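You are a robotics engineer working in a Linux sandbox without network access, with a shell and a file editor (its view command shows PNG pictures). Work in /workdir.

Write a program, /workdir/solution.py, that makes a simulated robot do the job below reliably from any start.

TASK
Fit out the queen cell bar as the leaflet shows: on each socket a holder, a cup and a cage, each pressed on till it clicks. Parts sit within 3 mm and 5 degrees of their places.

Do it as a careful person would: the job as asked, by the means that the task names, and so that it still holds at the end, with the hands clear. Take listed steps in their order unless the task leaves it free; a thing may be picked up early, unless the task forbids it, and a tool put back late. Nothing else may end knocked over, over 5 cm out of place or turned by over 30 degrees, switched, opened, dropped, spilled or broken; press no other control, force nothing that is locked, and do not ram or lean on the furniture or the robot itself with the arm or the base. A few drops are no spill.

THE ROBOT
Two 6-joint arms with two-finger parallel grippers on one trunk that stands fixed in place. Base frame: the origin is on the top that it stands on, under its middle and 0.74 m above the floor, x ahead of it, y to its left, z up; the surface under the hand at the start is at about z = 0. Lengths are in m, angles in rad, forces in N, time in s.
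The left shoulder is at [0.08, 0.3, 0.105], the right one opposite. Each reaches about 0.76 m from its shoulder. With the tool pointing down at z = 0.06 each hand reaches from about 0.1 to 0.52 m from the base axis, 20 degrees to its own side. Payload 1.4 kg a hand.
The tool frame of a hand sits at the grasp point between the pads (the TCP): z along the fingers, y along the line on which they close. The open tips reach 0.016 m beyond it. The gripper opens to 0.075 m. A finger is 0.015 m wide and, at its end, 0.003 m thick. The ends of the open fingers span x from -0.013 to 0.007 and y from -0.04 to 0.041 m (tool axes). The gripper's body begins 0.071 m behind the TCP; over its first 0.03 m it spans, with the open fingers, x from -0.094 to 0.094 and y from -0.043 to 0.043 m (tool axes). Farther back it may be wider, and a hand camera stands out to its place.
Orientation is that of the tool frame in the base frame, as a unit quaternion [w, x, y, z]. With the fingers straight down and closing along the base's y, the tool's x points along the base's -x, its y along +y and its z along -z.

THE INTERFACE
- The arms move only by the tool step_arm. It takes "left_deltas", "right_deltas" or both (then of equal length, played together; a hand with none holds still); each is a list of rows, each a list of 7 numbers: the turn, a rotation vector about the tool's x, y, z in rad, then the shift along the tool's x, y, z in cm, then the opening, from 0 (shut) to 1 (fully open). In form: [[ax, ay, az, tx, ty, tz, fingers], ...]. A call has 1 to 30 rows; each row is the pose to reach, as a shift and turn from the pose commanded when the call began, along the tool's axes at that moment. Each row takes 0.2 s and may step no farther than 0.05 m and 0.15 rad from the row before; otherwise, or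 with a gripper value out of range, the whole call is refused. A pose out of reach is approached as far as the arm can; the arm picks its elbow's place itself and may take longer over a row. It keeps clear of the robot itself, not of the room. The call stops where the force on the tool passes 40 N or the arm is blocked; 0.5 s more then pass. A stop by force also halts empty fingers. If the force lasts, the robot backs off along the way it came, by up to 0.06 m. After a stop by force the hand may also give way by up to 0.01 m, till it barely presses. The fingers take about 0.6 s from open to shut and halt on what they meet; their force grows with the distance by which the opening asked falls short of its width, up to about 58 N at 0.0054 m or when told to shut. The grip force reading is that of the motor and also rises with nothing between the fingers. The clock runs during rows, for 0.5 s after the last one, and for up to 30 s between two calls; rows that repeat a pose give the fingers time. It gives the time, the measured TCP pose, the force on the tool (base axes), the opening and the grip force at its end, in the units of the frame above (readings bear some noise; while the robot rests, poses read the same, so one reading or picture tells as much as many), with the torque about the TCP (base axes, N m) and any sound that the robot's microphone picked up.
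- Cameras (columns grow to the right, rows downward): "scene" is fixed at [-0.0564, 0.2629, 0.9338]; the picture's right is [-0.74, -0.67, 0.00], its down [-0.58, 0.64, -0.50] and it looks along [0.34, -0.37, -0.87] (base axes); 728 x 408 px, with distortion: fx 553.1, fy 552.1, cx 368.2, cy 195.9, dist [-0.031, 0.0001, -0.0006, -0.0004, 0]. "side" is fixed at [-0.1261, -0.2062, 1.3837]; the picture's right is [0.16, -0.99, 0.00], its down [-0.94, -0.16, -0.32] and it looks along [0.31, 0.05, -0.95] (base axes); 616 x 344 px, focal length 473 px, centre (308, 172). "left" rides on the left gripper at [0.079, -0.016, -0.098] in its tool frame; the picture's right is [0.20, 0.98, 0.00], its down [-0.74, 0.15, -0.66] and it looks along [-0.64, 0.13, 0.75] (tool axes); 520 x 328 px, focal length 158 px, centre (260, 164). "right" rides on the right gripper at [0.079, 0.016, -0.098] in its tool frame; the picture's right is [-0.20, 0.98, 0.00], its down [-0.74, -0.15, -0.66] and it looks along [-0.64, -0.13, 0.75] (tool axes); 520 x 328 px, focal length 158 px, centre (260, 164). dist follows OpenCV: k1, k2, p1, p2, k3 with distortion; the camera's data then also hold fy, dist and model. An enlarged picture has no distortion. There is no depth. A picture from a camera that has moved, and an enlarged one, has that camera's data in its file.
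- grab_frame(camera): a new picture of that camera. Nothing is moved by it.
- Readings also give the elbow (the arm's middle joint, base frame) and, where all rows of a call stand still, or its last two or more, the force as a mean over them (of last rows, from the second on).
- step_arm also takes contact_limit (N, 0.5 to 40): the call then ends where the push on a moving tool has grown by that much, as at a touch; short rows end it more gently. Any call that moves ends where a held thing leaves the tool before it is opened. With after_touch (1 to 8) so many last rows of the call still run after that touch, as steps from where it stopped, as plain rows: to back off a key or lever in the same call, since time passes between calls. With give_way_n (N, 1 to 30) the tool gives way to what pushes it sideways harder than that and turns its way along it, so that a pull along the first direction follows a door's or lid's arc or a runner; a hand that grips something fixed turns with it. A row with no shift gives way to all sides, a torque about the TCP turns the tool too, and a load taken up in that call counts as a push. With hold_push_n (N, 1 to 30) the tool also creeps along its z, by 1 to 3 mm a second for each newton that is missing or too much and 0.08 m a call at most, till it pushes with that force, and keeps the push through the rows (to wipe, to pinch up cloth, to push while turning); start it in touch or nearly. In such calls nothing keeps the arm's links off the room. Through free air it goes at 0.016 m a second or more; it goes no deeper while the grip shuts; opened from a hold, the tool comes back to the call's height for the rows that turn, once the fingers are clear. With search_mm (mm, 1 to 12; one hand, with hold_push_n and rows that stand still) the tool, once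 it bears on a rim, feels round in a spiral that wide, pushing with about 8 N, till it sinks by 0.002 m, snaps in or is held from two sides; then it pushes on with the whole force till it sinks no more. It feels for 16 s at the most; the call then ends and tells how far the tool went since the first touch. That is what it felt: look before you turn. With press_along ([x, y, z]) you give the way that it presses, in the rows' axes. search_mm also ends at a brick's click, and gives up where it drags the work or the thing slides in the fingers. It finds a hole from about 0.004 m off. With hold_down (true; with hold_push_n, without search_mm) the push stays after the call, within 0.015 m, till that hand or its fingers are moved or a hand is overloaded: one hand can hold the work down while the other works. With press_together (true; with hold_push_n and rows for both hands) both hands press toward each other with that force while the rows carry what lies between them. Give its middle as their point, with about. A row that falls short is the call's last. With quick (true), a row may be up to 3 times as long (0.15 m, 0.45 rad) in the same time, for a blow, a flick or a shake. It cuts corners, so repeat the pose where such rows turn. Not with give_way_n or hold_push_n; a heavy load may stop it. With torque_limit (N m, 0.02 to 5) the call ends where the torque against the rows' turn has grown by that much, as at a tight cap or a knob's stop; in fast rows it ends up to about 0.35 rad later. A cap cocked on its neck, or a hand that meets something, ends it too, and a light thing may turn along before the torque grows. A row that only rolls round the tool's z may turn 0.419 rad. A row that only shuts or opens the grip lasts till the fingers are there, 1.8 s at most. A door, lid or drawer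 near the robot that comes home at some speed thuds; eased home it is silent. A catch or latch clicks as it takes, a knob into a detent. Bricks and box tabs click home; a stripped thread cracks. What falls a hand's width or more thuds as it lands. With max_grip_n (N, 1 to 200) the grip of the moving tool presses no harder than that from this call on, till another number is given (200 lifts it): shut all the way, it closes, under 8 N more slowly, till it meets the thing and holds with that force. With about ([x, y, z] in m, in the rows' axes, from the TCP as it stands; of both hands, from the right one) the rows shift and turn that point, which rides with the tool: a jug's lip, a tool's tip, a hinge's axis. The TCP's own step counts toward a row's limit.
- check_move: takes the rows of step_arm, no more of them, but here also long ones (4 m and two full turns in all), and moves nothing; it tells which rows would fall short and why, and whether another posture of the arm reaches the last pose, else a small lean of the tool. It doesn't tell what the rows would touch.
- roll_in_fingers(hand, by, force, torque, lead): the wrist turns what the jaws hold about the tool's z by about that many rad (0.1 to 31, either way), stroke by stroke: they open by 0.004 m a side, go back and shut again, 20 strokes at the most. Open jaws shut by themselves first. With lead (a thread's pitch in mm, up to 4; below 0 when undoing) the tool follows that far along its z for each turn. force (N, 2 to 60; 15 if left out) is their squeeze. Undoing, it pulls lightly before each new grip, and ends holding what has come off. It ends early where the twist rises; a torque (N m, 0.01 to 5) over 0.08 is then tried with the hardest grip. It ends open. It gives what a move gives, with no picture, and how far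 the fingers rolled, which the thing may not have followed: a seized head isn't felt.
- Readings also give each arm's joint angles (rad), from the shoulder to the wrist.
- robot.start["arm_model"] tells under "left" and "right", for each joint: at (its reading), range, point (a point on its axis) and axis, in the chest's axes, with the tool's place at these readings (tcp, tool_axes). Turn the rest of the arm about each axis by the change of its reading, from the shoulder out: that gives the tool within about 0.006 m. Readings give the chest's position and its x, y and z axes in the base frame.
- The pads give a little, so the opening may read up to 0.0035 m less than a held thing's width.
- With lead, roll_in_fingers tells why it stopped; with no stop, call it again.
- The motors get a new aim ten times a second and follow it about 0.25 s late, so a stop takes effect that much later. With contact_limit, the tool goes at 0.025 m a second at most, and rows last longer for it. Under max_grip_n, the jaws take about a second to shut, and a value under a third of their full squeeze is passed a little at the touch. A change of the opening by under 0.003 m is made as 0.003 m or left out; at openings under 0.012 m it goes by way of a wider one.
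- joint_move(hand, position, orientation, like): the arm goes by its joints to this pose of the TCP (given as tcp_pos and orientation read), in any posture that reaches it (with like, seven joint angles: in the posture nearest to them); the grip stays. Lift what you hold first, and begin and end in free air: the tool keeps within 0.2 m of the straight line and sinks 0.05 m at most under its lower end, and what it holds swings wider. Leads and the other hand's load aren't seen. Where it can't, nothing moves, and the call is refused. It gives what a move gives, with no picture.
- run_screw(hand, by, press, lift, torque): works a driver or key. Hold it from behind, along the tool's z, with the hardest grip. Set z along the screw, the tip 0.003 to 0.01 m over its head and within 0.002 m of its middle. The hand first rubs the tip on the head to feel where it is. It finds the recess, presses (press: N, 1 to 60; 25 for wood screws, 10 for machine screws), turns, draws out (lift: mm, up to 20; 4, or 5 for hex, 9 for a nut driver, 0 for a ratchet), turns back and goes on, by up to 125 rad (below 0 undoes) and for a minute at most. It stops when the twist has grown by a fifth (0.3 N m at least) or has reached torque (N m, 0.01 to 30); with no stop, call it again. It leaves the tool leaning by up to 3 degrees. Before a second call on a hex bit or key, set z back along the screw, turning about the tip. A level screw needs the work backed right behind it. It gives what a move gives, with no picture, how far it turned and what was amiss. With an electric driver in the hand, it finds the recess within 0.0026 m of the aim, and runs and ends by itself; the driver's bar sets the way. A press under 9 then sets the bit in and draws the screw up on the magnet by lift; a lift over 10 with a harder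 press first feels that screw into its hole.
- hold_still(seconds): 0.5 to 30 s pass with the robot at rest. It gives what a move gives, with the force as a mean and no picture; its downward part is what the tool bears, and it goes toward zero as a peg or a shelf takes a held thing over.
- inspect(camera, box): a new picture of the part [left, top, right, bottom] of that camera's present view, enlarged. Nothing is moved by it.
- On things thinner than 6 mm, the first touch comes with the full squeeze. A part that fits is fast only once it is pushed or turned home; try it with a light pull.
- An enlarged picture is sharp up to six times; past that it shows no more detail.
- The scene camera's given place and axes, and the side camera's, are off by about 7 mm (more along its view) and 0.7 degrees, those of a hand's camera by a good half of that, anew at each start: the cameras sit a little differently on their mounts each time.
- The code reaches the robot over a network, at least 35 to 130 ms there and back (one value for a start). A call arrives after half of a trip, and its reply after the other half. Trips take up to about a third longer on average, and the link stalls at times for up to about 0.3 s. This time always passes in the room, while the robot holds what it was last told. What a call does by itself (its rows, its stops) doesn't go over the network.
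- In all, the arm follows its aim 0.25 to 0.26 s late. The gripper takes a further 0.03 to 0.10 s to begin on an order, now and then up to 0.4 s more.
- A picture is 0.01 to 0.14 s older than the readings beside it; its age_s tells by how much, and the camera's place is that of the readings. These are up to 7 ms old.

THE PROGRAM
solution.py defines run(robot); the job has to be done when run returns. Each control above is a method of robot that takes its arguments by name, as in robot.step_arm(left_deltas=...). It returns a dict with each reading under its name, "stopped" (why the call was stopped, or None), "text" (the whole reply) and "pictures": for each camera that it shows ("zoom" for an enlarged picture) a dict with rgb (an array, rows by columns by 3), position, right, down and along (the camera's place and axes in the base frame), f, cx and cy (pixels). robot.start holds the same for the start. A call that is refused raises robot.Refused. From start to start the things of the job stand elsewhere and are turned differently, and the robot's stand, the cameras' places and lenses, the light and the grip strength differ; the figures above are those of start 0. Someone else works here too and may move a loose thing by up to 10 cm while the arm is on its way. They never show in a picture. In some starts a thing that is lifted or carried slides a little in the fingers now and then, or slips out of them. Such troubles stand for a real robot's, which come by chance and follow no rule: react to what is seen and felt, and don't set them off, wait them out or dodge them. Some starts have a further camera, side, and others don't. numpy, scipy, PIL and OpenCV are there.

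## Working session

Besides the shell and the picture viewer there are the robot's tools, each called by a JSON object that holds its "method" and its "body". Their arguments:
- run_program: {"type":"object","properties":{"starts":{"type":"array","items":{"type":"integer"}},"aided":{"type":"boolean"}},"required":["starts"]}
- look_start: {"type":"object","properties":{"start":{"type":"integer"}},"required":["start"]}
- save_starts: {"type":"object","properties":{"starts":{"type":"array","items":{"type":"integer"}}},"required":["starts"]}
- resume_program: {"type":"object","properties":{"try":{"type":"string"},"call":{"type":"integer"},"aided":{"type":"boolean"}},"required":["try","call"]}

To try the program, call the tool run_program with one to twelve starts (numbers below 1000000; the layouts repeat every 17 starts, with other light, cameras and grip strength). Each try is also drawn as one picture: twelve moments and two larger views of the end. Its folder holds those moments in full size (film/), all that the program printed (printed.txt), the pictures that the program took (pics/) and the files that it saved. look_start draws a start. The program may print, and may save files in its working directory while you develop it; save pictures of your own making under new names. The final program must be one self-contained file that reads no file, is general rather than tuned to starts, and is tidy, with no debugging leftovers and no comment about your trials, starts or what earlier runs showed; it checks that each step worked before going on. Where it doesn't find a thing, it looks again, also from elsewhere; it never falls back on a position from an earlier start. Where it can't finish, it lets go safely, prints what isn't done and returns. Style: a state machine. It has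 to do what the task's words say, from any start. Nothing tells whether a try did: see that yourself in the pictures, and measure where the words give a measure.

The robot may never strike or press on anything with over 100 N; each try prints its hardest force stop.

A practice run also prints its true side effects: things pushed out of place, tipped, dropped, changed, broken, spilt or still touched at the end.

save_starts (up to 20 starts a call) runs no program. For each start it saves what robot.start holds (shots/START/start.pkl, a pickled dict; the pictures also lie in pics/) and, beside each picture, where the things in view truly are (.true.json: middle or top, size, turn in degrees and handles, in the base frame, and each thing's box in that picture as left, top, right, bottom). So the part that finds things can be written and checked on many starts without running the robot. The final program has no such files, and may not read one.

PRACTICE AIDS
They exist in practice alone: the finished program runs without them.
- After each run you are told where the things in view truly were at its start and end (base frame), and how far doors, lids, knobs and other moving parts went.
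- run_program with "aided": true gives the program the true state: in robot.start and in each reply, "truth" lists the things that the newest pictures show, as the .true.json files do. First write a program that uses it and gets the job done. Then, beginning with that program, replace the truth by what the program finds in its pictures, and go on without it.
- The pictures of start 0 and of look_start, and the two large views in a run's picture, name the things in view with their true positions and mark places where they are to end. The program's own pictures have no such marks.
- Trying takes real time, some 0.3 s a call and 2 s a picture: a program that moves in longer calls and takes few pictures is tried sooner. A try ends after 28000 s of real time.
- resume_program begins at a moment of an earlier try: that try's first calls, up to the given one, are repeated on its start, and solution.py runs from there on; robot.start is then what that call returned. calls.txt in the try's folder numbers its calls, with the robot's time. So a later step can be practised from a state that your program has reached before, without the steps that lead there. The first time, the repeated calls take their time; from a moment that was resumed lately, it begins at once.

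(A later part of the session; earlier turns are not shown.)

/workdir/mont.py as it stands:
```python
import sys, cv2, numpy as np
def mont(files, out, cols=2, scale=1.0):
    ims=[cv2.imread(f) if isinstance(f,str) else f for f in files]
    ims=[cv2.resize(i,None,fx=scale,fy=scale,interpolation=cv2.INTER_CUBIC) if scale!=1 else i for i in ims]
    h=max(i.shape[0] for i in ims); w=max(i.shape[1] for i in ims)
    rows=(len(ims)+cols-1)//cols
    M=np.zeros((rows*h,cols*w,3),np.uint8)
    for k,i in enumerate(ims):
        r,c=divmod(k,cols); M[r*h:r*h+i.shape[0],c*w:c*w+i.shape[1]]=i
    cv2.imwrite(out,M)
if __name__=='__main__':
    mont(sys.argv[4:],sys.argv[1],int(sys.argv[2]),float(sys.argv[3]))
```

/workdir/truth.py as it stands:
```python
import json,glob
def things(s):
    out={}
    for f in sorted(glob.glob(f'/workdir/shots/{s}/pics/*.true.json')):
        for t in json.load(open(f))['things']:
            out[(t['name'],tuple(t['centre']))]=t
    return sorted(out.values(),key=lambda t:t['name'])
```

```bash
cd /workdir; ls; wc -l src/*.py dev/*.py; cat build.py
```

```text
build.py
dev
mont.py
pics
runs
shots
solution.py
src
start0
truth.py
v
  163 src/a_geometry.py
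  337 src/b_vision.py
  192 src/c_calib.py
   14 dev/an1.py
   32 dev/an2.py
   26 dev/an3.py
   22 dev/an4.py
   27 dev/common.py
   42 dev/fing.py
   39 dev/kin.py
   10 dev/t1.py
  904 total
import glob,sys
def source(extra=''):
    return ''.join(open(f).read() for f in sorted(glob.glob('/workdir/src/*.py')))+extra
if __name__=='__main__':
    open('/workdir/solution.py','w').write(source(''.join(open(f).read() for f in sys.argv[1:])))
```

```bash
cd /workdir; cat src/a_geometry.py
```

```text
import cv2
import numpy as np
from scipy import ndimage
from scipy.spatial.transform import Rotation

UP = np.array([0.0, 0.0, 1.0])
TOOL_DOWN = np.diag([-1.0, 1.0, -1.0])


# ---------------------------------------------------------------- geometry

def unit(v):
    v = np.asarray(v, float)
    return v / (np.linalg.norm(v, axis=-1, keepdims=True) + 1e-12)


def skew(v):
    return np.array([[0, -v[2], v[1]], [v[2], 0, -v[0]], [-v[1], v[0], 0]], float)


def rot(v):
    """Rotation matrix of a rotation vector."""
    return cv2.Rodrigues(np.asarray(v, float))[0]


def rotvec(R):
    return Rotation.from_matrix(R).as_rotvec()


def heading(angle):
    return np.stack([np.cos(angle), np.sin(angle), 0.0 * angle], -1)


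def angle_between(a, b):
    return float(np.arccos(np.clip(np.dot(unit(a), unit(b)), -1, 1)))


def turn_onto(a, b):
    """The shortest rotation that takes direction a to direction b."""
    return rot(unit(np.cross(a, b)) * angle_between(a, b))


def frame_of(axis):
    """Axes (columns) with z along axis, and x as nearly upward as it can be."""
    x = UP if abs(axis[2]) < 0.95 else np.array([1.0, 0.0, 0.0])
    x = unit(x - axis * (x @ axis))
    return np.column_stack([x, np.cross(axis, x), axis])


class Chain:
    """One arm's kinematics, and the model of where it truly is at given readings."""

    JOINTS = [0, 1, 3, 4, 5, 6]
    GIVE = np.radians([0.0, 0.06, 0.1, 0.35, 0.45, 0.0])     # rad per N m of gravity load
    PLAY = np.radians([0.09, 0.04, 0.04, 0.08, 0.08, 0.06])  # half the backlash
    # Errors: joint offsets, shift of the base, turn of the camera about the fingertips, give.
    SPREAD = np.r_[0.015, 0.03, 0.04, 0.04, 0.04, 0.04, [0.012] * 3, [0.007] * 3,
                   1e-6, 0.0007, 0.001, 0.003, 0.003, 1e-6]

    def __init__(self, model, chest, picture):
        self.at = np.array(model["at"])[self.JOINTS]
        self.low, self.high = np.array(model["range"])[self.JOINTS].T
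        self.points = np.array(model["point"])[self.JOINTS] + chest
        self.axes = unit(np.array(model["axis"])[self.JOINTS])
        self.tcp = np.array(model["tcp"]) + chest
        self.tool = Rotation.from_matrix(np.array(model["tool_axes"]).T).as_matrix()
        self.base = self.points[0] * [1, 1, 0]
        self.errors = np.zeros(len(self.SPREAD))
        place, axes = camera_of(picture)
        self.given_mount = (self.tool.T @ (place - self.tcp), self.tool.T @ axes)
        self.mount_shift = np.zeros(3)

    def frames(self, q):
        """TCP, tool axes, and the place and axis of each joint."""
        R, t = np.eye(3), np.zeros(3)
        places, axes = np.empty((6, 3)), np.empty((6, 3))
        for i in range(6):
            places[i], axes[i] = R @ self.points[i] + t, R @ self.axes[i]
            R = R @ rot(self.axes[i] * (q[i] - self.at[i]))
            t = places[i] - R @ self.points[i]
        return R @ self.tcp + t, R @ self.tool, places, axes

    def jacobian(self, q, point=None):
        p, _, places, axes = self.frames(q)
        point = p if point is None else point - self.errors[6:9]
        return np.vstack([np.cross(axes, point - places).T, axes.T])

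    def solve(self, p, R, q):
        """Joint angles near q that give this pose, or None."""
        q, weight = np.array(q, float), np.array([1, 1, 1, 0.2, 0.2, 0.2])
        last = np.inf
        for step in range(40):
            p1, R1, places, axes = self.frames(q)
            miss = np.r_[p - p1, cv2.Rodrigues(R @ R1.T)[0].ravel()] * weight
            size = np.linalg.norm(miss)
            if size < 1e-5:
                return q
            if step > 6 and size > 0.97 * last:
                return None
            last = size
            J = np.vstack([np.cross(axes, p1 - places).T, axes.T]) * weight[:, None]
            d = np.linalg.solve(J.T @ J + 1e-5 * np.eye(6), J.T @ miss)
            q = np.clip(q + d * min(1.0, 0.6 / np.abs(d).max()), self.low, self.high)
        return None

    def gravity_load(self, q):
        _, R, P, axes = self.frames(q)
        masses = [(1, 1.4, (P[1] + P[2]) / 2), (2, 1.0, (P[2] + P[3]) / 2),
                  (3, 0.8, P[4]), (5, 0.7, P[5] + 0.04 * R[:, 2])]
        load = np.zeros(6)
        for last, mass, centre in masses:
            arm = centre - P[:last + 1]
            load[:last + 1] -= 9.8 * mass * (axes[:last + 1, 0] * arm[:, 1] - axes[:last + 1, 1] * arm[:, 0])
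        return load

    def bias(self, q, lag=0.0):
        """True joint angles less the readings; lag is the way each joint last moved."""
        return self.errors[:6] + (self.GIVE + self.errors[12:]) * self.gravity_load(q) - self.PLAY * lag

    def pose(self, q, lag=0.0):
        p, R, _, _ = self.frames(q + self.bias(q, lag))
        return p + self.errors[6:9], R

    def readings_for(self, p, R, near):
        """The readings at which the tool truly has this pose, or None."""
        true = self.solve(p - self.errors[6:9], R, near + self.errors[:6])
        return None if true is None else true - self.bias(true - self.errors[:6])

    def mount(self):
        """The camera's place and axes in the tool frame."""
        turn = rot(self.errors[9:12])
        return TIP + turn @ (self.given_mount[0] + self.mount_shift - TIP), turn @ self.given_mount[1]

    def readings_of(self, picture, near):
        """The joint readings behind a picture's camera data, which has more digits."""
        place, axes = camera_of(picture)
        R = axes @ self.given_mount[1].T
        q = self.solve(place - R @ self.given_mount[0], R, near)
        return near if q is None or np.abs(q - near).max() > 0.02 else q


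def camera_of(picture):
    axes = np.column_stack([picture["right"], picture["down"], picture["along"]])
    return np.array(picture["position"], float), Rotation.from_matrix(axes).as_matrix()


# The gripper, in the tool frame. The pads meet in the plane y = 0.
TIP = np.array([0.007, 0.0, 0.016])
FINGER_PROFILE = np.array([[0.007, 0.0165], [-0.005, 0.0165], [-0.046, -0.026],
                           [-0.07, -0.053], [-0.097, -0.064], [0.007, -0.064]])


def finger_thickness(z):
    return np.interp(z, [-0.064, -0.036, -0.011, 0.015], [0.024, 0.0176, 0.0063, 0.002])


def in_fingers(points, gap, margin):
    """Which points (tool frame) lie in the fingers or in the body behind them."""
    x, y, z = points[..., 0], np.abs(points[..., 1]), points[..., 2]
    back = np.interp(z, FINGER_PROFILE[4:0:-1, 1], FINGER_PROFILE[4:0:-1, 0])
    finger = ((z < 0.0165 + margin) & (x > back - 1.4 * margin) & (y > gap / 2 - margin)
              & (y < gap / 2 + finger_thickness(z) + margin))
    return (x < 0.007 + margin) & (z > -0.2) & (finger | ((z < -0.06) & (y < 0.05)))
```

```bash
cd /workdir; cat src/b_vision.py
```

```text
# ---------------------------------------------------------------- pictures

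class View:
    """A white-balanced picture of a hand camera, with the state of the arm that took it."""

    def __init__(self, picture, white, chain, q, lag, gap):
        self.rgb = cv2.GaussianBlur(picture["rgb"].astype(np.float32), (0, 0), 0.8) / white
        self.f, self.centre = float(picture["f"]), np.array([picture["cx"], picture["cy"]]) - 0.5
        self.size = np.array(self.rgb.shape[1::-1])
        self.chain, self.q, self.lag, self.gap = chain, q, lag, gap
        self.layers = {}
        self.update()

    def update(self):
        self.tcp, self.tool = self.chain.pose(self.q, self.lag)
        place, axes = self.chain.mount()
        self.place, self.axes = self.tcp + self.tool @ place, self.tool @ axes

    def project(self, points):
        local = (points - self.place) @ self.axes
        depth = np.maximum(local[..., 2], 1e-4)
        return local[..., :2] / depth[..., None] * self.f + self.centre, depth

    def rays(self, uv):
        xy = (np.asarray(uv, float) - self.centre) / self.f
        return np.concatenate([xy, np.ones_like(xy[..., :1])], -1) @ self.axes.T

    def on_plane(self, uv, z):
        ray = self.rays(uv)
        return self.place + ray * ((z - self.place[2]) / np.minimum(ray[..., 2:], -1e-6))

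    def inside(self, uv, margin=2):
        return np.all((uv > margin) & (uv < self.size - 1 - margin), axis=-1)

    def hidden_by_hand(self, points, margin=0.0007):
        """Which points the gripper covers, or has just beside them in the picture."""
        eye, local = self.tool.T @ (self.place - self.tcp), (points - self.tcp) @ self.tool
        rays = unit(local - eye)
        reach = np.arange(0.06, 0.17, 0.0012)
        return in_fingers(eye + rays[:, None] * reach[None, :, None], self.gap, margin).any(1)

    def layer(self, name):
        if name not in self.layers:
            self.layers[name] = LAYERS[name](self.rgb).astype(np.float32)
        return self.layers[name]

    def sample(self, image, uv, outside=0):
        uv = uv.astype(np.float32)
        flat = uv.reshape(len(uv), -1, 2)
        values = cv2.remap(image, flat[..., 0], flat[..., 1], cv2.INTER_LINEAR, borderValue=outside)
        return values.reshape(uv.shape[:-1] + image.shape[2:])


def chroma(rgb):
    """Log red/green and log blue/green: what colour is left once the light is taken out."""
    logs = np.log(rgb + 1.0)
    return logs[..., 0] - logs[..., 1], logs[..., 2] - logs[..., 1]


def ramp(value, zero, one):
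    return np.clip((value - zero) / (one - zero), 0, 1)


def is_table(rgb):
    return ramp(chroma(rgb)[0], -0.05, -0.11)


def is_cup(rgb):
    u, v = chroma(rgb)
    return ramp(u, 0.19, 0.29) * ramp(u + 0.9 * v, 0.07, 0.13)


def is_cage(rgb):
    u, v = chroma(rgb)
    return ramp(v, -0.28, -0.38) * ramp(u, -0.06, -0.02)


def is_cream(rgb):
    u, v = chroma(rgb)
    return (ramp(u, -0.07, -0.02) * ramp(u, 0.17, 0.12) * ramp(v, -0.38, -0.3)
            * np.maximum(ramp(v, -0.03, -0.07) * ramp(rgb[..., 1], 95, 125), ramp(rgb[..., 1], 225, 245)))


def is_wood(rgb):
    u, v = chroma(rgb)
    return ramp(u, 0.08, 0.14) * ramp(v, -0.36, -0.3) * ramp(rgb[..., 1], 200, 170) * (1 - is_cup(rgb))


def not_grey(rgb):
    u, v = chroma(rgb)
    return 80 * ramp(np.hypot(u, v), 0.03, 0.2) + 0.7 * np.clip(rgb[..., 1], 60, 190)


LAYERS = {
    "table": is_table, "cup": is_cup, "cage": is_cage, "holder": is_cream, "wood": is_wood,
    "red": lambda rgb: 1.5 * (rgb[..., 0] - rgb[..., 1]),
    "orange": lambda rgb: rgb[..., 0] - rgb[..., 2],
    "bright": lambda rgb: 0.6 * rgb[..., 0] + 0.4 * rgb[..., 1],
    "dark grey": lambda rgb: -not_grey(rgb),
}


# ---------------------------------------------------------------- shapes
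# A shape's edges(eye) gives, in its own frame, points on the edges that are seen from eye,
# the direction of the edge at each, and the way across it in which the shape's layer falls.

class Round:
    """A part that is round about its axis, which points upward when the part is fitted."""

    def __init__(self, name, layer, profile, bore=0.0, seat=0.0):
        self.name, self.layer = name, layer
        self.profile = np.array(profile) / 1000      # (height over the middle, radius)
        self.bore, self.seat = bore / 1000, seat / 1000
        self.length, self.radius = np.ptp(self.profile[:, 0]), self.profile[:, 1].max()

    def in_outline(self, local, eye):
        """Which lines of sight through these points (own frame) meet the part."""
        ray = local - eye
        flat = np.maximum((ray[:, :2] ** 2).sum(1), 1e-12)
        rise = np.where(np.abs(ray[:, 2]) < 1e-9, 1e-9, ray[:, 2])
        nearest = -(ray[:, :2] @ eye[:2]) / flat
        hit = np.zeros(len(local), bool)
        for (h0, r0), (h1, r1) in zip(self.profile, self.profile[1:]):
            ends = (h0 - eye[2]) / rise, (h1 - eye[2]) / rise
            for t in (np.clip(nearest, np.minimum(*ends), np.maximum(*ends)), *ends):
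                p = eye + ray * t[:, None]
                hit |= np.hypot(p[:, 0], p[:, 1]) < np.interp(p[:, 2], [h0, h1], [r0, r1])
        return hit

    def edges(self, eye):
        ring = heading(np.arange(0, 2 * np.pi, np.pi / 28))
        around = np.cross(UP, ring)
        rows = []
        for height, radius in self.profile:
            rim = ring * radius + UP * height
            across = unit(np.cross(around, rim - eye))
            rows += [np.hstack([rim, around, across]), np.hstack([rim, around, -across])]
        bearing, distance = np.arctan2(eye[1], eye[0]), np.hypot(eye[0], eye[1])
        for (h0, r0), (h1, r1) in zip(self.profile, self.profile[1:]):
            if r0 == r1 and distance > r0:
                heights = np.linspace(h0 + 0.0008, h1 - 0.0008, int(np.sqrt((h1 - h0) * 12000)))
                for sign in (1, -1):
                    out = heading(bearing + sign * np.arccos(r0 / distance))
                    rows.append([np.r_[out * r0 + UP * h, UP, out] for h in heights])
        rows = np.vstack(rows)
        rows = rows[~self.in_outline(rows[:, :3] + rows[:, 6:] * 0.00008, eye)
                    & self.in_outline(rows[:, :3] - rows[:, 6:] * 0.0003, eye)]
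        if self is HOLDER and eye[2] > 0.5 * distance:
            height, radius = self.profile[-1]
            outer = np.hstack([ring * radius + UP * height, around, ring])
            rows = np.vstack([rows, np.hstack([ring * self.bore + UP * height, around, -ring]),
                              outer[self.in_outline(outer[:, :3] + ring * 0.0006, eye)]])
        return rows


HOLDER = Round("holder", "bright", [(-8, 12), (2.5, 12), (2.501, 9.5), (8, 9.5)], 6.2, 35.0)
CUP = Round("cup", "red", [(-7, 5), (-6, 6), (7, 6)], 5.0, 45.0)
CAGE = Round("cage", "orange", [(-33, 11.5), (31.5, 11.5), (33, 10)], 9.7, 70.0)
STUD = Round("stud", "bright", [(-3.5, 8), (3.5, 8)], seat=30.5)
KINDS = (HOLDER, CUP, CAGE)


class Bar:
    """The pale wood that shows between the dark socket plates; x runs along the bar."""

    name, layer = "bar", "bright"
    PITCH, HALF_LENGTH, HALF_WIDTH, PLATE = 0.056, 0.168, 0.012, 0.012
    TOP, PLATE_HEIGHT = 0.024, 0.003
    SOCKETS = (np.arange(5) - 2) * PITCH

    def edges(self, eye):
        rows = []
        for socket in self.SOCKETS:
            for sign in (-1, 1):
                x = socket + sign * self.PLATE
                z = self.PLATE_HEIGHT if (x - eye[0]) * sign > 0 else 0.0
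                rows += [(x, y, z, 0, 1, 0, -sign, 0, 0) for y in np.linspace(-0.009, 0.009, 12)]
        for gap in (np.arange(6) - 2.5) * self.PITCH:
            for sign in (-1, 1):
                rows += [(gap + x, sign * self.HALF_WIDTH, 0, 1, 0, 0, 0, sign, 0)
                         for x in np.linspace(-0.011, 0.011, 12)]
        return np.array(rows, float)


class Fingers:
    """The outer outline of the fingers at one opening (tool frame)."""

    name, layer = "fingers", "dark grey"

    def __init__(self, gap):
        self.gap = gap

    def edges(self, eye):
        rows = []
        for sign in (-1, 1):
            for z in np.arange(0.014, -0.028, -0.0015):
                flare = 0.17 if z > -0.011 else 0.45
                rows.append((0.007, sign * (self.gap / 2 + finger_thickness(z)), z, 0, sign * flare, -1, 0, sign, 0))
            rows += [(0.007, sign * (self.gap / 2 + y), 0.0165, 0, 1, 0, 0, 0, 1)
                     for y in np.linspace(0.0003, 0.0011, 8)]
        return np.array(rows, float)


BAR = Bar()


# ---------------------------------------------------------------- fitting a shape to its edges

def visible_edges(view, shape, centre, axes, blockers=()):
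    """Edge points that show in a view: in the room, in the picture, and their normals there."""
    rows = shape.edges(axes.T @ (view.place - centre))
    points, along, across = centre + rows[:, :3] @ axes.T, rows[:, 3:6] @ axes.T, rows[:, 6:] @ axes.T
    uv, depth = view.project(points)
    keep = view.inside(uv) & (depth > 0.02)
    if keep.any() and not isinstance(shape, Fingers):
        keep[keep] = ~view.hidden_by_hand(points[keep])
    for kind, place, axis in blockers:
        frame = frame_of(axis)
        for shift in (-0.0008, 0.0008):
            keep &= ~kind.in_outline((points + across * shift - place) @ frame, (view.place - place) @ frame)
    points, along, across, uv = points[keep], along[keep], across[keep], uv[keep]
    normals = unit(view.project(points + along * 1e-4)[0] - uv)[:, ::-1] * [1, -1]
    normals *= np.sign(((view.project(points + across * 1e-4)[0] - uv) * normals).sum(1))[:, None]
    return points, uv, normals


def edge_image(view, shape, scale):
    """The layer that a shape's edges show in; a cage's mesh is filled in."""
    if shape is not CAGE:
        return view.layer(shape.layer)
    size = 2 * int(0.0019 * scale + 0.5) + 1
    key = ("filled", size)
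    if key not in view.layers:
        disc = cv2.getStructuringElement(cv2.MORPH_ELLIPSE, (size, size))
        view.layers[key] = cv2.morphologyEx(view.layer(shape.layer), cv2.MORPH_CLOSE, disc)
    return view.layers[key]


def best_match(view, shape, poses, reach, blockers=(), slide=None):
    """Slide each pose over the picture by up to reach (m); give the best (score, centre, axes).

    The poses slide in the plane with the normal slide, or else across the line of sight.
    """
    middle, depth = view.project(poses[0][0])
    scale = view.f / depth
    step = max(1, int(max(0.0004, reach / 30) * scale + 0.5))
    image = cv2.GaussianBlur(edge_image(view, shape, scale), (0, 0), step)
    gain = 2.5 * np.hypot(step, 1.3) / 8 / 25
    count = int(reach * scale / step) + 1
    pad = count * step + 1
    slopes = [np.pad(cv2.Sobel(image, cv2.CV_32F, *order) * gain, pad) for order in ((1, 0), (0, 1))]
    shifts = np.mgrid[-count:count + 1, -count:count + 1].reshape(2, -1).T * step
    best = (-1.0, *poses[0])
    for centre, axes in poses:
        _, uv, normals = visible_edges(view, shape, centre, axes, blockers)
        if len(uv) < 12:
            continue
        at = np.rint(uv).astype(int)[:, None] + shifts + pad
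        fall = -sum(slope[at[..., 1], at[..., 0]] * normals[:, i, None] for i, slope in enumerate(slopes))
        scores = np.tanh(fall).sum(0) / (len(uv) + 8) - 0.04 * (shifts ** 2).sum(1) / pad ** 2
        k = scores.argmax()
        if scores[k] > best[0]:
            ray = view.rays(view.project(centre)[0] + shifts[k])
            normal = centre - view.place if slide is None else slide
            best = (scores[k], view.place + ray * ((centre - view.place) @ normal) / (ray @ normal), axes)
    return best


def edge_offsets(view, image, uv, normals, reach):
    """How far along each normal the image falls most steeply, and by how much it falls there."""
    steps = np.arange(-np.ceil(reach) - 4, np.ceil(reach) + 4.1, 0.5)
    lines = uv[:, None] + normals[:, None] * steps[None, :, None]
    sideways = normals[:, None, ::-1] * [1, -1]
    profiles = sum(view.sample(image, np.clip(lines + sideways * k, 0, view.size - 1)) for k in (-1, 0, 1)) / 3
    fall = -ndimage.gaussian_filter1d(profiles, 1.6, axis=1, order=1, mode="nearest") * 8
    peaks = (fall[:, 1:-1] >= fall[:, :-2]) & (fall[:, 1:-1] > fall[:, 2:]) & (np.abs(steps[1:-1]) <= reach)
    merit = np.where(peaks, np.sqrt(np.maximum(fall[:, 1:-1], 0)) * np.exp(-(steps[1:-1] / reach) ** 2), 0)
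    k, i = merit.argmax(1) + 1, np.arange(len(uv))
    a, b, c = fall[i, k - 1], fall[i, k], fall[i, k + 1]
    fraction = np.clip(0.5 * (a - c) / np.minimum(a - 2 * b + c, -1e-6), -1, 1)
    return steps[k] + 0.5 * fraction, np.where(merit.max(1) > 0, b, 0)


def belief(shift, turn, frame=np.eye(3)):
    """Information matrix of a pose from its spreads along and about a frame's axes."""
    info = np.zeros((6, 6))
    info[:3, :3] = frame @ np.diag(np.broadcast_to(shift, 3) ** -2.0) @ frame.T
    info[3:, 3:] = frame @ np.diag(np.broadcast_to(turn, 3) ** -2.0) @ frame.T
    return info


class Fit:
    """A pose refined on the edges in one or more views.

    support is the share of the visible edge points that lie on an edge in the picture.
    """

    def __init__(self, views, shape, centre, axes, info, blockers=(), expected=None, reach=0.0015):
        expected = centre if expected is None else expected
        self.shape, self.centre, self.axes = shape, centre, axes
        self.support, self.count, self.info = 0.0, 0, info
        for span in (reach, 0.7 * reach, 0.0008, 0.0006, 0.0005):
            terms = [term for term in (self.measure(view, span, blockers) for view in views) if term]
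            if not terms:
                self.support = 0.0
                return
            J, miss, weight, tolerance = (np.concatenate(column) for column in zip(*terms))
            moved = np.r_[self.centre - expected, rotvec(self.axes @ axes.T)]
            step = np.zeros(6)
            for loose in (3.0, 1.5, 1.0, 1.0):
                w = weight / (1 + ((miss - J @ step) / (loose * tolerance)) ** 2) ** 2
                self.info = info + (J.T * w) @ J
                step = np.linalg.solve(self.info, (J.T * w) @ miss - info @ moved)
            self.centre, self.axes = self.centre + step[:3], rot(step[3:]) @ self.axes
        self.count = len(miss)
        self.support = float(np.mean((weight > 0) & (np.abs(miss - J @ step) < tolerance)))

    @property
    def axis(self):
        return self.axes[:, 2]

    def measure(self, view, span, blockers):
        points, uv, normals = visible_edges(view, self.shape, self.centre, self.axes, blockers)
        if len(points) < 10:
            return None
        depth = view.project(points)[1]
        scale = view.f / np.median(depth)
        image = edge_image(view, self.shape, scale)
        miss, fall = edge_offsets(view, image, uv, normals, max(2.0, span * scale))
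        slant = (normals * (uv - view.centre)).sum(1) / view.f
        by_shift = np.column_stack([normals, -slant]) @ view.axes.T * (view.f / depth)[:, None]
        J = np.hstack([by_shift, np.cross(points - self.centre, by_shift)])
        noise = np.hypot(0.4, 0.00008 * scale)
        weight = (fall > 7) * ramp(fall, 0, 25) * min(1.0, 30 / len(points)) / noise ** 2
        return J, miss, weight, np.full(len(miss), 2.2 * noise)
```

```bash
cd /workdir; cat src/c_calib.py; cat dev/common.py; cat solution.py
```

```text
# ---------------------------------------------------------------- calibration

def white_of(pictures):
    """Channel gains that make the grey gripper body, low in these whole pictures, neutral."""
    patches = []
    for picture in pictures:
        h, w = picture["rgb"].shape[:2]
        patches.append(picture["rgb"][int(0.8 * h):int(0.95 * h), int(0.42 * w):int(0.58 * w)].reshape(-1, 3))
    patch = np.concatenate(patches).astype(float)
    grey = patch[patch.mean(1) < np.percentile(patch.mean(1), 85)].mean(0)
    return (grey / grey.mean()).astype(np.float32)


def find_mount(chain, views):
    """Correct the camera's place on the hand from the fingers, seen at several openings."""
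    for reach in (0.014, 0.002, 0.0):
        for view in views:
            view.update()
        shifts, infos = [], []
        for view in views:
            shape, start = Fingers(view.gap), view.tcp
            if reach:
                sight = unit(view.tcp - view.place)
                poses = [(start + sight * d * reach, view.tool) for d in (0, -0.9, -0.6, -0.3, 0.3, 0.6, 0.9)]
                start = best_match(view, shape, poses, reach)[1]
            fit = Fit([view], shape, start, view.tool, belief(0.005, 1e-5))
            shifts.append(view.tool.T @ (fit.centre - view.tcp))
            infos.append(view.tool.T @ fit.info[:3, :3] @ view.tool * (fit.support ** 4 + 1e-6))
        chain.mount_shift -= np.linalg.solve(sum(infos), sum(i @ s for i, s in zip(infos, shifts)))
    for view in views:
        view.update()
    return min(Fit([v], Fingers(v.gap), v.tcp, v.tool, belief(0.0002, 1e-5)).support for v in views)


class Plan:
    """A map of the table top seen from above."""

    CELL, CORNER, SHAPE = 0.002, np.array([-0.06, -0.8]), (400, 800)

    @classmethod
    def points(cls, z):
        grid = np.moveaxis(np.mgrid[:cls.SHAPE[0], :cls.SHAPE[1]], 0, -1) * cls.CELL + cls.CORNER
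        return np.concatenate([grid, np.full(cls.SHAPE + (1,), z)], -1)

    @classmethod
    def cell(cls, points):
        index = np.rint((points[..., :2] - cls.CORNER) / cls.CELL).astype(int)
        return np.clip(index[..., 0], 0, cls.SHAPE[0] - 1), np.clip(index[..., 1], 0, cls.SHAPE[1] - 1)

    @classmethod
    def place(cls, cell, z):
        return np.r_[np.array(cell) * cls.CELL + cls.CORNER, z]

    @classmethod
    def disc(cls, radius):
        n = int(radius / cls.CELL + 0.5)
        return cv2.getStructuringElement(cv2.MORPH_ELLIPSE, (2 * n + 1, 2 * n + 1))


def open_pixels(view):
    """1 where the gripper leaves the picture free."""
    if "open" not in view.layers:
        uv = np.moveaxis(np.mgrid[0:view.size[1]:10, 0:view.size[0]:10][::-1], 0, -1)
        covered = view.hidden_by_hand(view.place + view.rays(uv).reshape(-1, 3), 0.003).reshape(uv.shape[:2])
        covered |= (uv[..., 1] - view.centre[1]) / view.f > 0.62
        free = cv2.erode(1 - covered.astype(np.float32), np.ones((2, 2)))
        view.layers["open"] = cv2.resize(free, tuple(view.size))
    return view.layers["open"]


def from_above(view, names, z):
    """Layers of a view laid on the plane at height z, and how well the view shows each cell."""
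    points = Plan.points(z)
    uv, depth = view.project(points)
    uv = np.clip(uv, -10, 5000)
    sight = points - view.place
    steepness = -sight[..., 2] / np.linalg.norm(sight, axis=-1)
    quality = view.sample(open_pixels(view), uv) * (depth > 0.02) * ramp(steepness, 0.35, 0.9) ** 2
    return [view.sample(view.layer(name), uv) for name in names], quality.astype(np.float32)


def landmarks_in(view):
    """Holders, cups and the bar's pale patches as single blobs: (name, pixel)."""
    found, free = [], open_pixels(view)
    ground = cv2.blur(np.maximum(view.layer("table"), view.layer("wood")), (3, 3))
    for name, sizes in (("holder", (0.018, 0.040)), ("cup", (0.009, 0.019))):
        mask = cv2.morphologyEx((view.layer(name) > 0.4).astype(np.uint8), cv2.MORPH_CLOSE, np.ones((3, 3)))
        for contour in cv2.findContours(mask, cv2.RETR_EXTERNAL, cv2.CHAIN_APPROX_NONE)[0]:
            hull = cv2.convexHull(contour)
            moments = cv2.moments(hull)
            if moments["m00"] < 20:
                continue
            uv = np.array([moments["m10"], moments["m01"]]) / moments["m00"]
            ray = view.rays(uv)
            depth = view.project(view.on_plane(uv, 0.01))[1]
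            size = 2 * np.sqrt(moments["m00"] / np.pi / np.linalg.norm(ray)) * depth / view.f
            outline = uv + (contour[:, 0] - uv) * 1.5
            if (unit(ray)[2] > -0.5 or not sizes[0] < size < sizes[1] or not view.inside(outline, 0).all()
                    or view.sample(free, outline).min() < 0.5 or view.sample(ground, outline).mean() < 0.45):
                continue
            on_table = view.sample(view.layer("table"), outline).mean()
            if on_table > 0.5:
                found.append((name, uv))
            elif name == "holder" and on_table < 0.25 and cv2.contourArea(contour) > 0.8 * moments["m00"]:
                found.append(("patch", uv))
    return found


class Adjustment:
    """Joint estimate of both arms' errors and of the landmarks that their cameras saw."""

    def __init__(self, chains):
        self.chains = chains
        self.marks = []      # dicts: name, place, height and its spread
        self.sightings = []  # (view, mark, offset from the mark, place in the camera's frame, spreads)

    def add_mark(self, name, place, spread):
        self.marks.append({"name": name, "place": np.array(place), "height": place[2], "spread": spread})
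        return len(self.marks) - 1

    def add_sighting(self, view, mark, point, across, depth, offset=np.zeros(3)):
        self.sightings.append((view, mark, offset, (point - view.place) @ view.axes, across, depth))

    def solve(self, rounds=4):
        n = len(Chain.SPREAD)
        size = n * len(self.chains) + 3 * len(self.marks)
        first = n * len(self.chains)
        views = {id(s[0]): s[0] for s in self.sightings}
        for _ in range(rounds):
            H, g = np.zeros((size, size)), np.zeros(size)
            for k, chain in enumerate(self.chains):
                block = slice(k * n, (k + 1) * n)
                H[block, block] += np.diag(Chain.SPREAD ** -2)
                g[block] -= chain.errors * Chain.SPREAD ** -2
            for k, mark in enumerate(self.marks):
                i = first + 3 * k
                H[i:i + 3, i:i + 3] += np.diag([1.0, 1.0, mark["spread"] ** -2])
                g[i + 2] += (mark["height"] - mark["place"][2]) * mark["spread"] ** -2
            loads = {key: view.chain.gravity_load(view.q) for key, view in views.items()}
            self.misses = []
            for view, k, offset, local, across, depth in self.sightings:
                seen = view.place + view.axes @ local
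                distance = np.linalg.norm(local)
                whiten = (frame_of(unit(seen - view.place)) / (np.array([across, across, depth]) * distance)).T
                by_joint = view.chain.jacobian(view.q + view.chain.errors[:6], seen)[:3]
                by_mount = -skew(seen - view.tcp - view.tool @ TIP) @ view.tool
                J = whiten @ np.hstack([by_joint, np.eye(3), by_mount, by_joint * loads[id(view)], -np.eye(3)])
                miss = whiten @ (self.marks[k]["place"] + offset - seen)
                weight = 1 / (1 + miss @ miss / 6)
                start = self.chains.index(view.chain) * n
                index = np.r_[start:start + n, first + 3 * k:first + 3 * k + 3]
                H[np.ix_(index, index)] += weight * J.T @ J
                g[index] += weight * J.T @ miss
                self.misses.append(miss)
            step = np.linalg.solve(H, g)
            for k, chain in enumerate(self.chains):
                chain.errors += step[k * n:(k + 1) * n]
            for k, mark in enumerate(self.marks):
                mark["place"] += step[first + 3 * k:first + 3 * k + 3]
            for view in views.values():
                view.update()


def rough_calibration(chains, views):
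    """Match blobs from view to view, and let each new view improve the arms' errors."""
    heights = {"holder": 0.009, "cup": 0.006, "patch": Bar.TOP}
    blobs = [landmarks_in(view) for view in views]
    for gate, across in ((0.014, 0.012), (0.008, 0.006)):
        adjustment = Adjustment(chains)
        for view, found in zip(views, blobs):
            view.update()
            points = [(name, view.on_plane(uv, heights[name])) for name, uv in found]
            gaps = [[(mark["place"] - point, k) for k, mark in enumerate(adjustment.marks) if mark["name"] == name]
                    for name, point in points]
            shifts = [np.zeros(3)] + [d for row in gaps for d, _ in row if np.linalg.norm(d) < 3.5 * gate]

            def agreement(shift):
                near = [min(np.linalg.norm(d - shift) for d, _ in row) for row in gaps if row]
                return np.exp(-(np.array(near) / gate) ** 2).sum() - (np.linalg.norm(shift) / (4 * gate)) ** 2

            shift = max(shifts, key=agreement)
            for (name, point), row in zip(points, gaps):
                distance, k = min([(np.linalg.norm(d - shift), k) for d, k in row], default=(1.0, None))
                if distance > 1.3 * gate:
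                    k = adjustment.add_mark(name, (point + shift) * [1, 1, 0] + UP * heights[name], 0.001)
                adjustment.add_sighting(view, k, point, across, 1.0)
            adjustment.solve(3)
    for view in views:
        view.update()
    return adjustment
import sys,pickle,time,glob,json; sys.path.insert(0,'/workdir')
from mont import mont
from truth import things
for _f in sorted(glob.glob('/workdir/src/*.py')): exec(compile(open(_f).read(),_f,'exec'))
np.set_printoptions(precision=2,suppress=True,linewidth=200)
def load_survey(s):
    d=pickle.load(open(f'/workdir/runs/007_start{s}/log.pkl','rb'));st=pickle.load(open(f'/workdir/shots/{s}/start.pkl','rb'))
    chains={h:Chain(d['model'][h],np.array(d['chest']),st['pictures'][h]) for h in('right','left')}
    views=[];gv={}
    for h,ch in chains.items():
        white=white_of([st['pictures'][h]]+[L['pic'] for L in d['log'] if L['hand']==h])
        for L in d['log']:
            if L['hand']!=h: continue
            q=np.array(L['r'][h+'_joint angles'])[Chain.JOINTS]
            views.append(View(L['pic'],white,ch,ch.readings_of(L['pic'],q),np.clip((L['q']-q)/[.003,.008,.01,.008,.008,.008],-1,1),0.))
        gv[h]=[View(p,white,ch,ch.readings_of(p,np.array(r[h+'_joint angles'])[Chain.JOINTS]),0.,r[h+'_finger_gap']) for r,p in d['grip'][h]]
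    return chains,views,gv
def draw(view,items,scale=1,crop=None):
    im=np.clip(view.rgb,0,255).astype(np.uint8)[:,:,::-1]
    im=cv2.resize(im,None,fx=scale,fy=scale,interpolation=cv2.INTER_CUBIC);U=[]
    for it in items:
        _,uv,n=visible_edges(view,*it);U.append(uv)
        for u in uv: cv2.circle(im,tuple(int(round(x)) for x in (u+.5)*scale-.5),0 if scale<2 else 1,(255,0,255),-1)
    if crop:
        c=((view.project(items[0][1])[0]+.5)*scale).astype(int);im=np.pad(im,((crop,crop),(crop,crop),(0,0)));c=np.clip(c,0,np.array(im.shape[1::-1])-2*crop)
        im=im[c[1]:c[1]+2*crop,c[0]:c[0]+2*crop]
    return np.ascontiguousarray(im)
import numpy as np
from scipy.spatial.transform import Rotation as Ro
def q2R(q): return Ro.from_quat([q[1],q[2],q[3],q[0]]).as_matrix()
def R2q(R):
    q=Ro.from_matrix(R).as_quat(); return [float(q[3]),float(q[0]),float(q[1]),float(q[2])]
def rot(v):
    v=np.asarray(v,float); t=np.linalg.norm(v)
    K=np.array([[0,-v[2],v[1]],[v[2],0,-v[0]],[-v[1],v[0],0]])
    if t<1e-9: return np.eye(3)+K
    return np.eye(3)+np.sin(t)/t*K+(1-np.cos(t))/t**2*K@K
def rlog(R): return Ro.from_matrix(R).as_rotvec()
D=np.diag([-1.,1,-1])
IDX=[0,1,3,4,5,6]
class Kin:
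    def __init__(s,m,chest):
        s.at=np.array(m['at'])[IDX]; s.rng=np.array(m['range'])[IDX]
        s.pt=np.array(m['point'])[IDX]+chest; s.ax=np.array(m['axis'])[IDX]; s.ax/=np.linalg.norm(s.ax,axis=1)[:,None]
        s.tcp=np.array(m['tcp'])+chest
        u,_,v=np.linalg.svd(np.array(m['tool_axes']).T); s.R0=u@v
    def fk(s,q,jac=False):
        R=np.eye(3); t=np.zeros(3); A=[];P=[]
        for i in range(6):
            A.append(R@s.ax[i]);P.append(R@s.pt[i]+t)
            Ri=rot(s.ax[i]*(q[i]-s.at[i]))
            t=t+R@(s.pt[i]-Ri@s.pt[i]); R=R@Ri
        p=R@s.tcp+t; Rt=R@s.R0
        if not jac: return p,Rt
        A=np.array(A);P=np.array(P)
        return p,Rt,np.vstack([np.cross(A,p-P).T,A.T]),P
    def ik(s,p,R,q0,it=40):
        q=np.array(q0,float)
        for _ in range(it):
            pp,RR,J,_=s.fk(q,True)
            e=np.r_[p-pp,0.2*rlog(R@RR.T)]; J=J*np.r_[1,1,1,.2,.2,.2][:,None]
            if np.linalg.norm(e)<1e-6: return q,True
            d=np.linalg.solve(J.T@J+1e-5*np.eye(6),J.T@e)
            d*=min(1,0.5/np.abs(d).max())
            q=np.clip(q+d,s.rng[:,0],s.rng[:,1])
        return q,np.linalg.norm(e)<1e-4
import pickle,cv2
VIEWS=[(0,.22,.16,0,0,0),(0,.31,.14,-.2,-.3,.4),(30,.32,.13,0,.25,-.5),(55,.33,.15,0,-.2,.3),(65,.19,.13,-.15,0,-.4),(30,.2,.12,.35,0,.6),(30,.22,.1,-.1,.35,0)]
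def run(robot):
    st=robot.start; log=[]; grip={}
    def wide(hand):
        t=[[robot.inspect(camera=hand,box=[x,y,x+260,y+164])['pictures']['zoom'] for x in(0,260)] for y in(0,164)]
        p=dict(t[0][0]); p['rgb']=np.vstack([np.hstack([a['rgb'] for a in r]) for r in t]); return p
    for hand,sg in(('right',-1),('left',1)):
        K=Kin(st['arm_model'][hand],np.array(st['chest position']))
        V=VIEWS+([(-35,.3,.15,0,0,-.3)] if sg<0 else [])+[VIEWS[0]]
        for i,(az,r,z,pitch,side,roll) in enumerate(V):
            A=rot([0,0,-sg*np.radians(az)])
            p=np.array([.06,sg*.3,0])+A@[r,0,z]; R=A@rot([0,-pitch,0])@rot([-sg*side,0,0])@rot([0,0,-sg*roll])@D
            q1,ok=K.ik(p,R,K.at)
            if not ok: print('no ik',hand,i,q1)
            p,R=K.fk(q1)
            r=robot.joint_move(hand=hand,position=list(map(float,p)),orientation=R2q(R),like=list(map(float,np.insert(q1,2,0))))
            if i==len(V)-1: break
            if i==0:
                grip[hand]=[]
                for o in(1,.33,0):
                    r=robot.step_arm(**{hand+'_deltas':[[0,0,0,0,0,0,o]]*2})
                    g=robot.inspect(camera=hand,box=[190,110,330,198])
                    grip[hand].append((r,g['pictures']['zoom']))
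            r=robot.hold_still(seconds=1)
            log.append(dict(hand=hand,q=q1,r=r,pic=wide(hand)))
    g=robot.grab_frame(camera='scene')
    pickle.dump(dict(log=log,grip=grip,truth=g.get('truth'),model=st['arm_model'],chest=st['chest position']),open('log.pkl','wb'))
```

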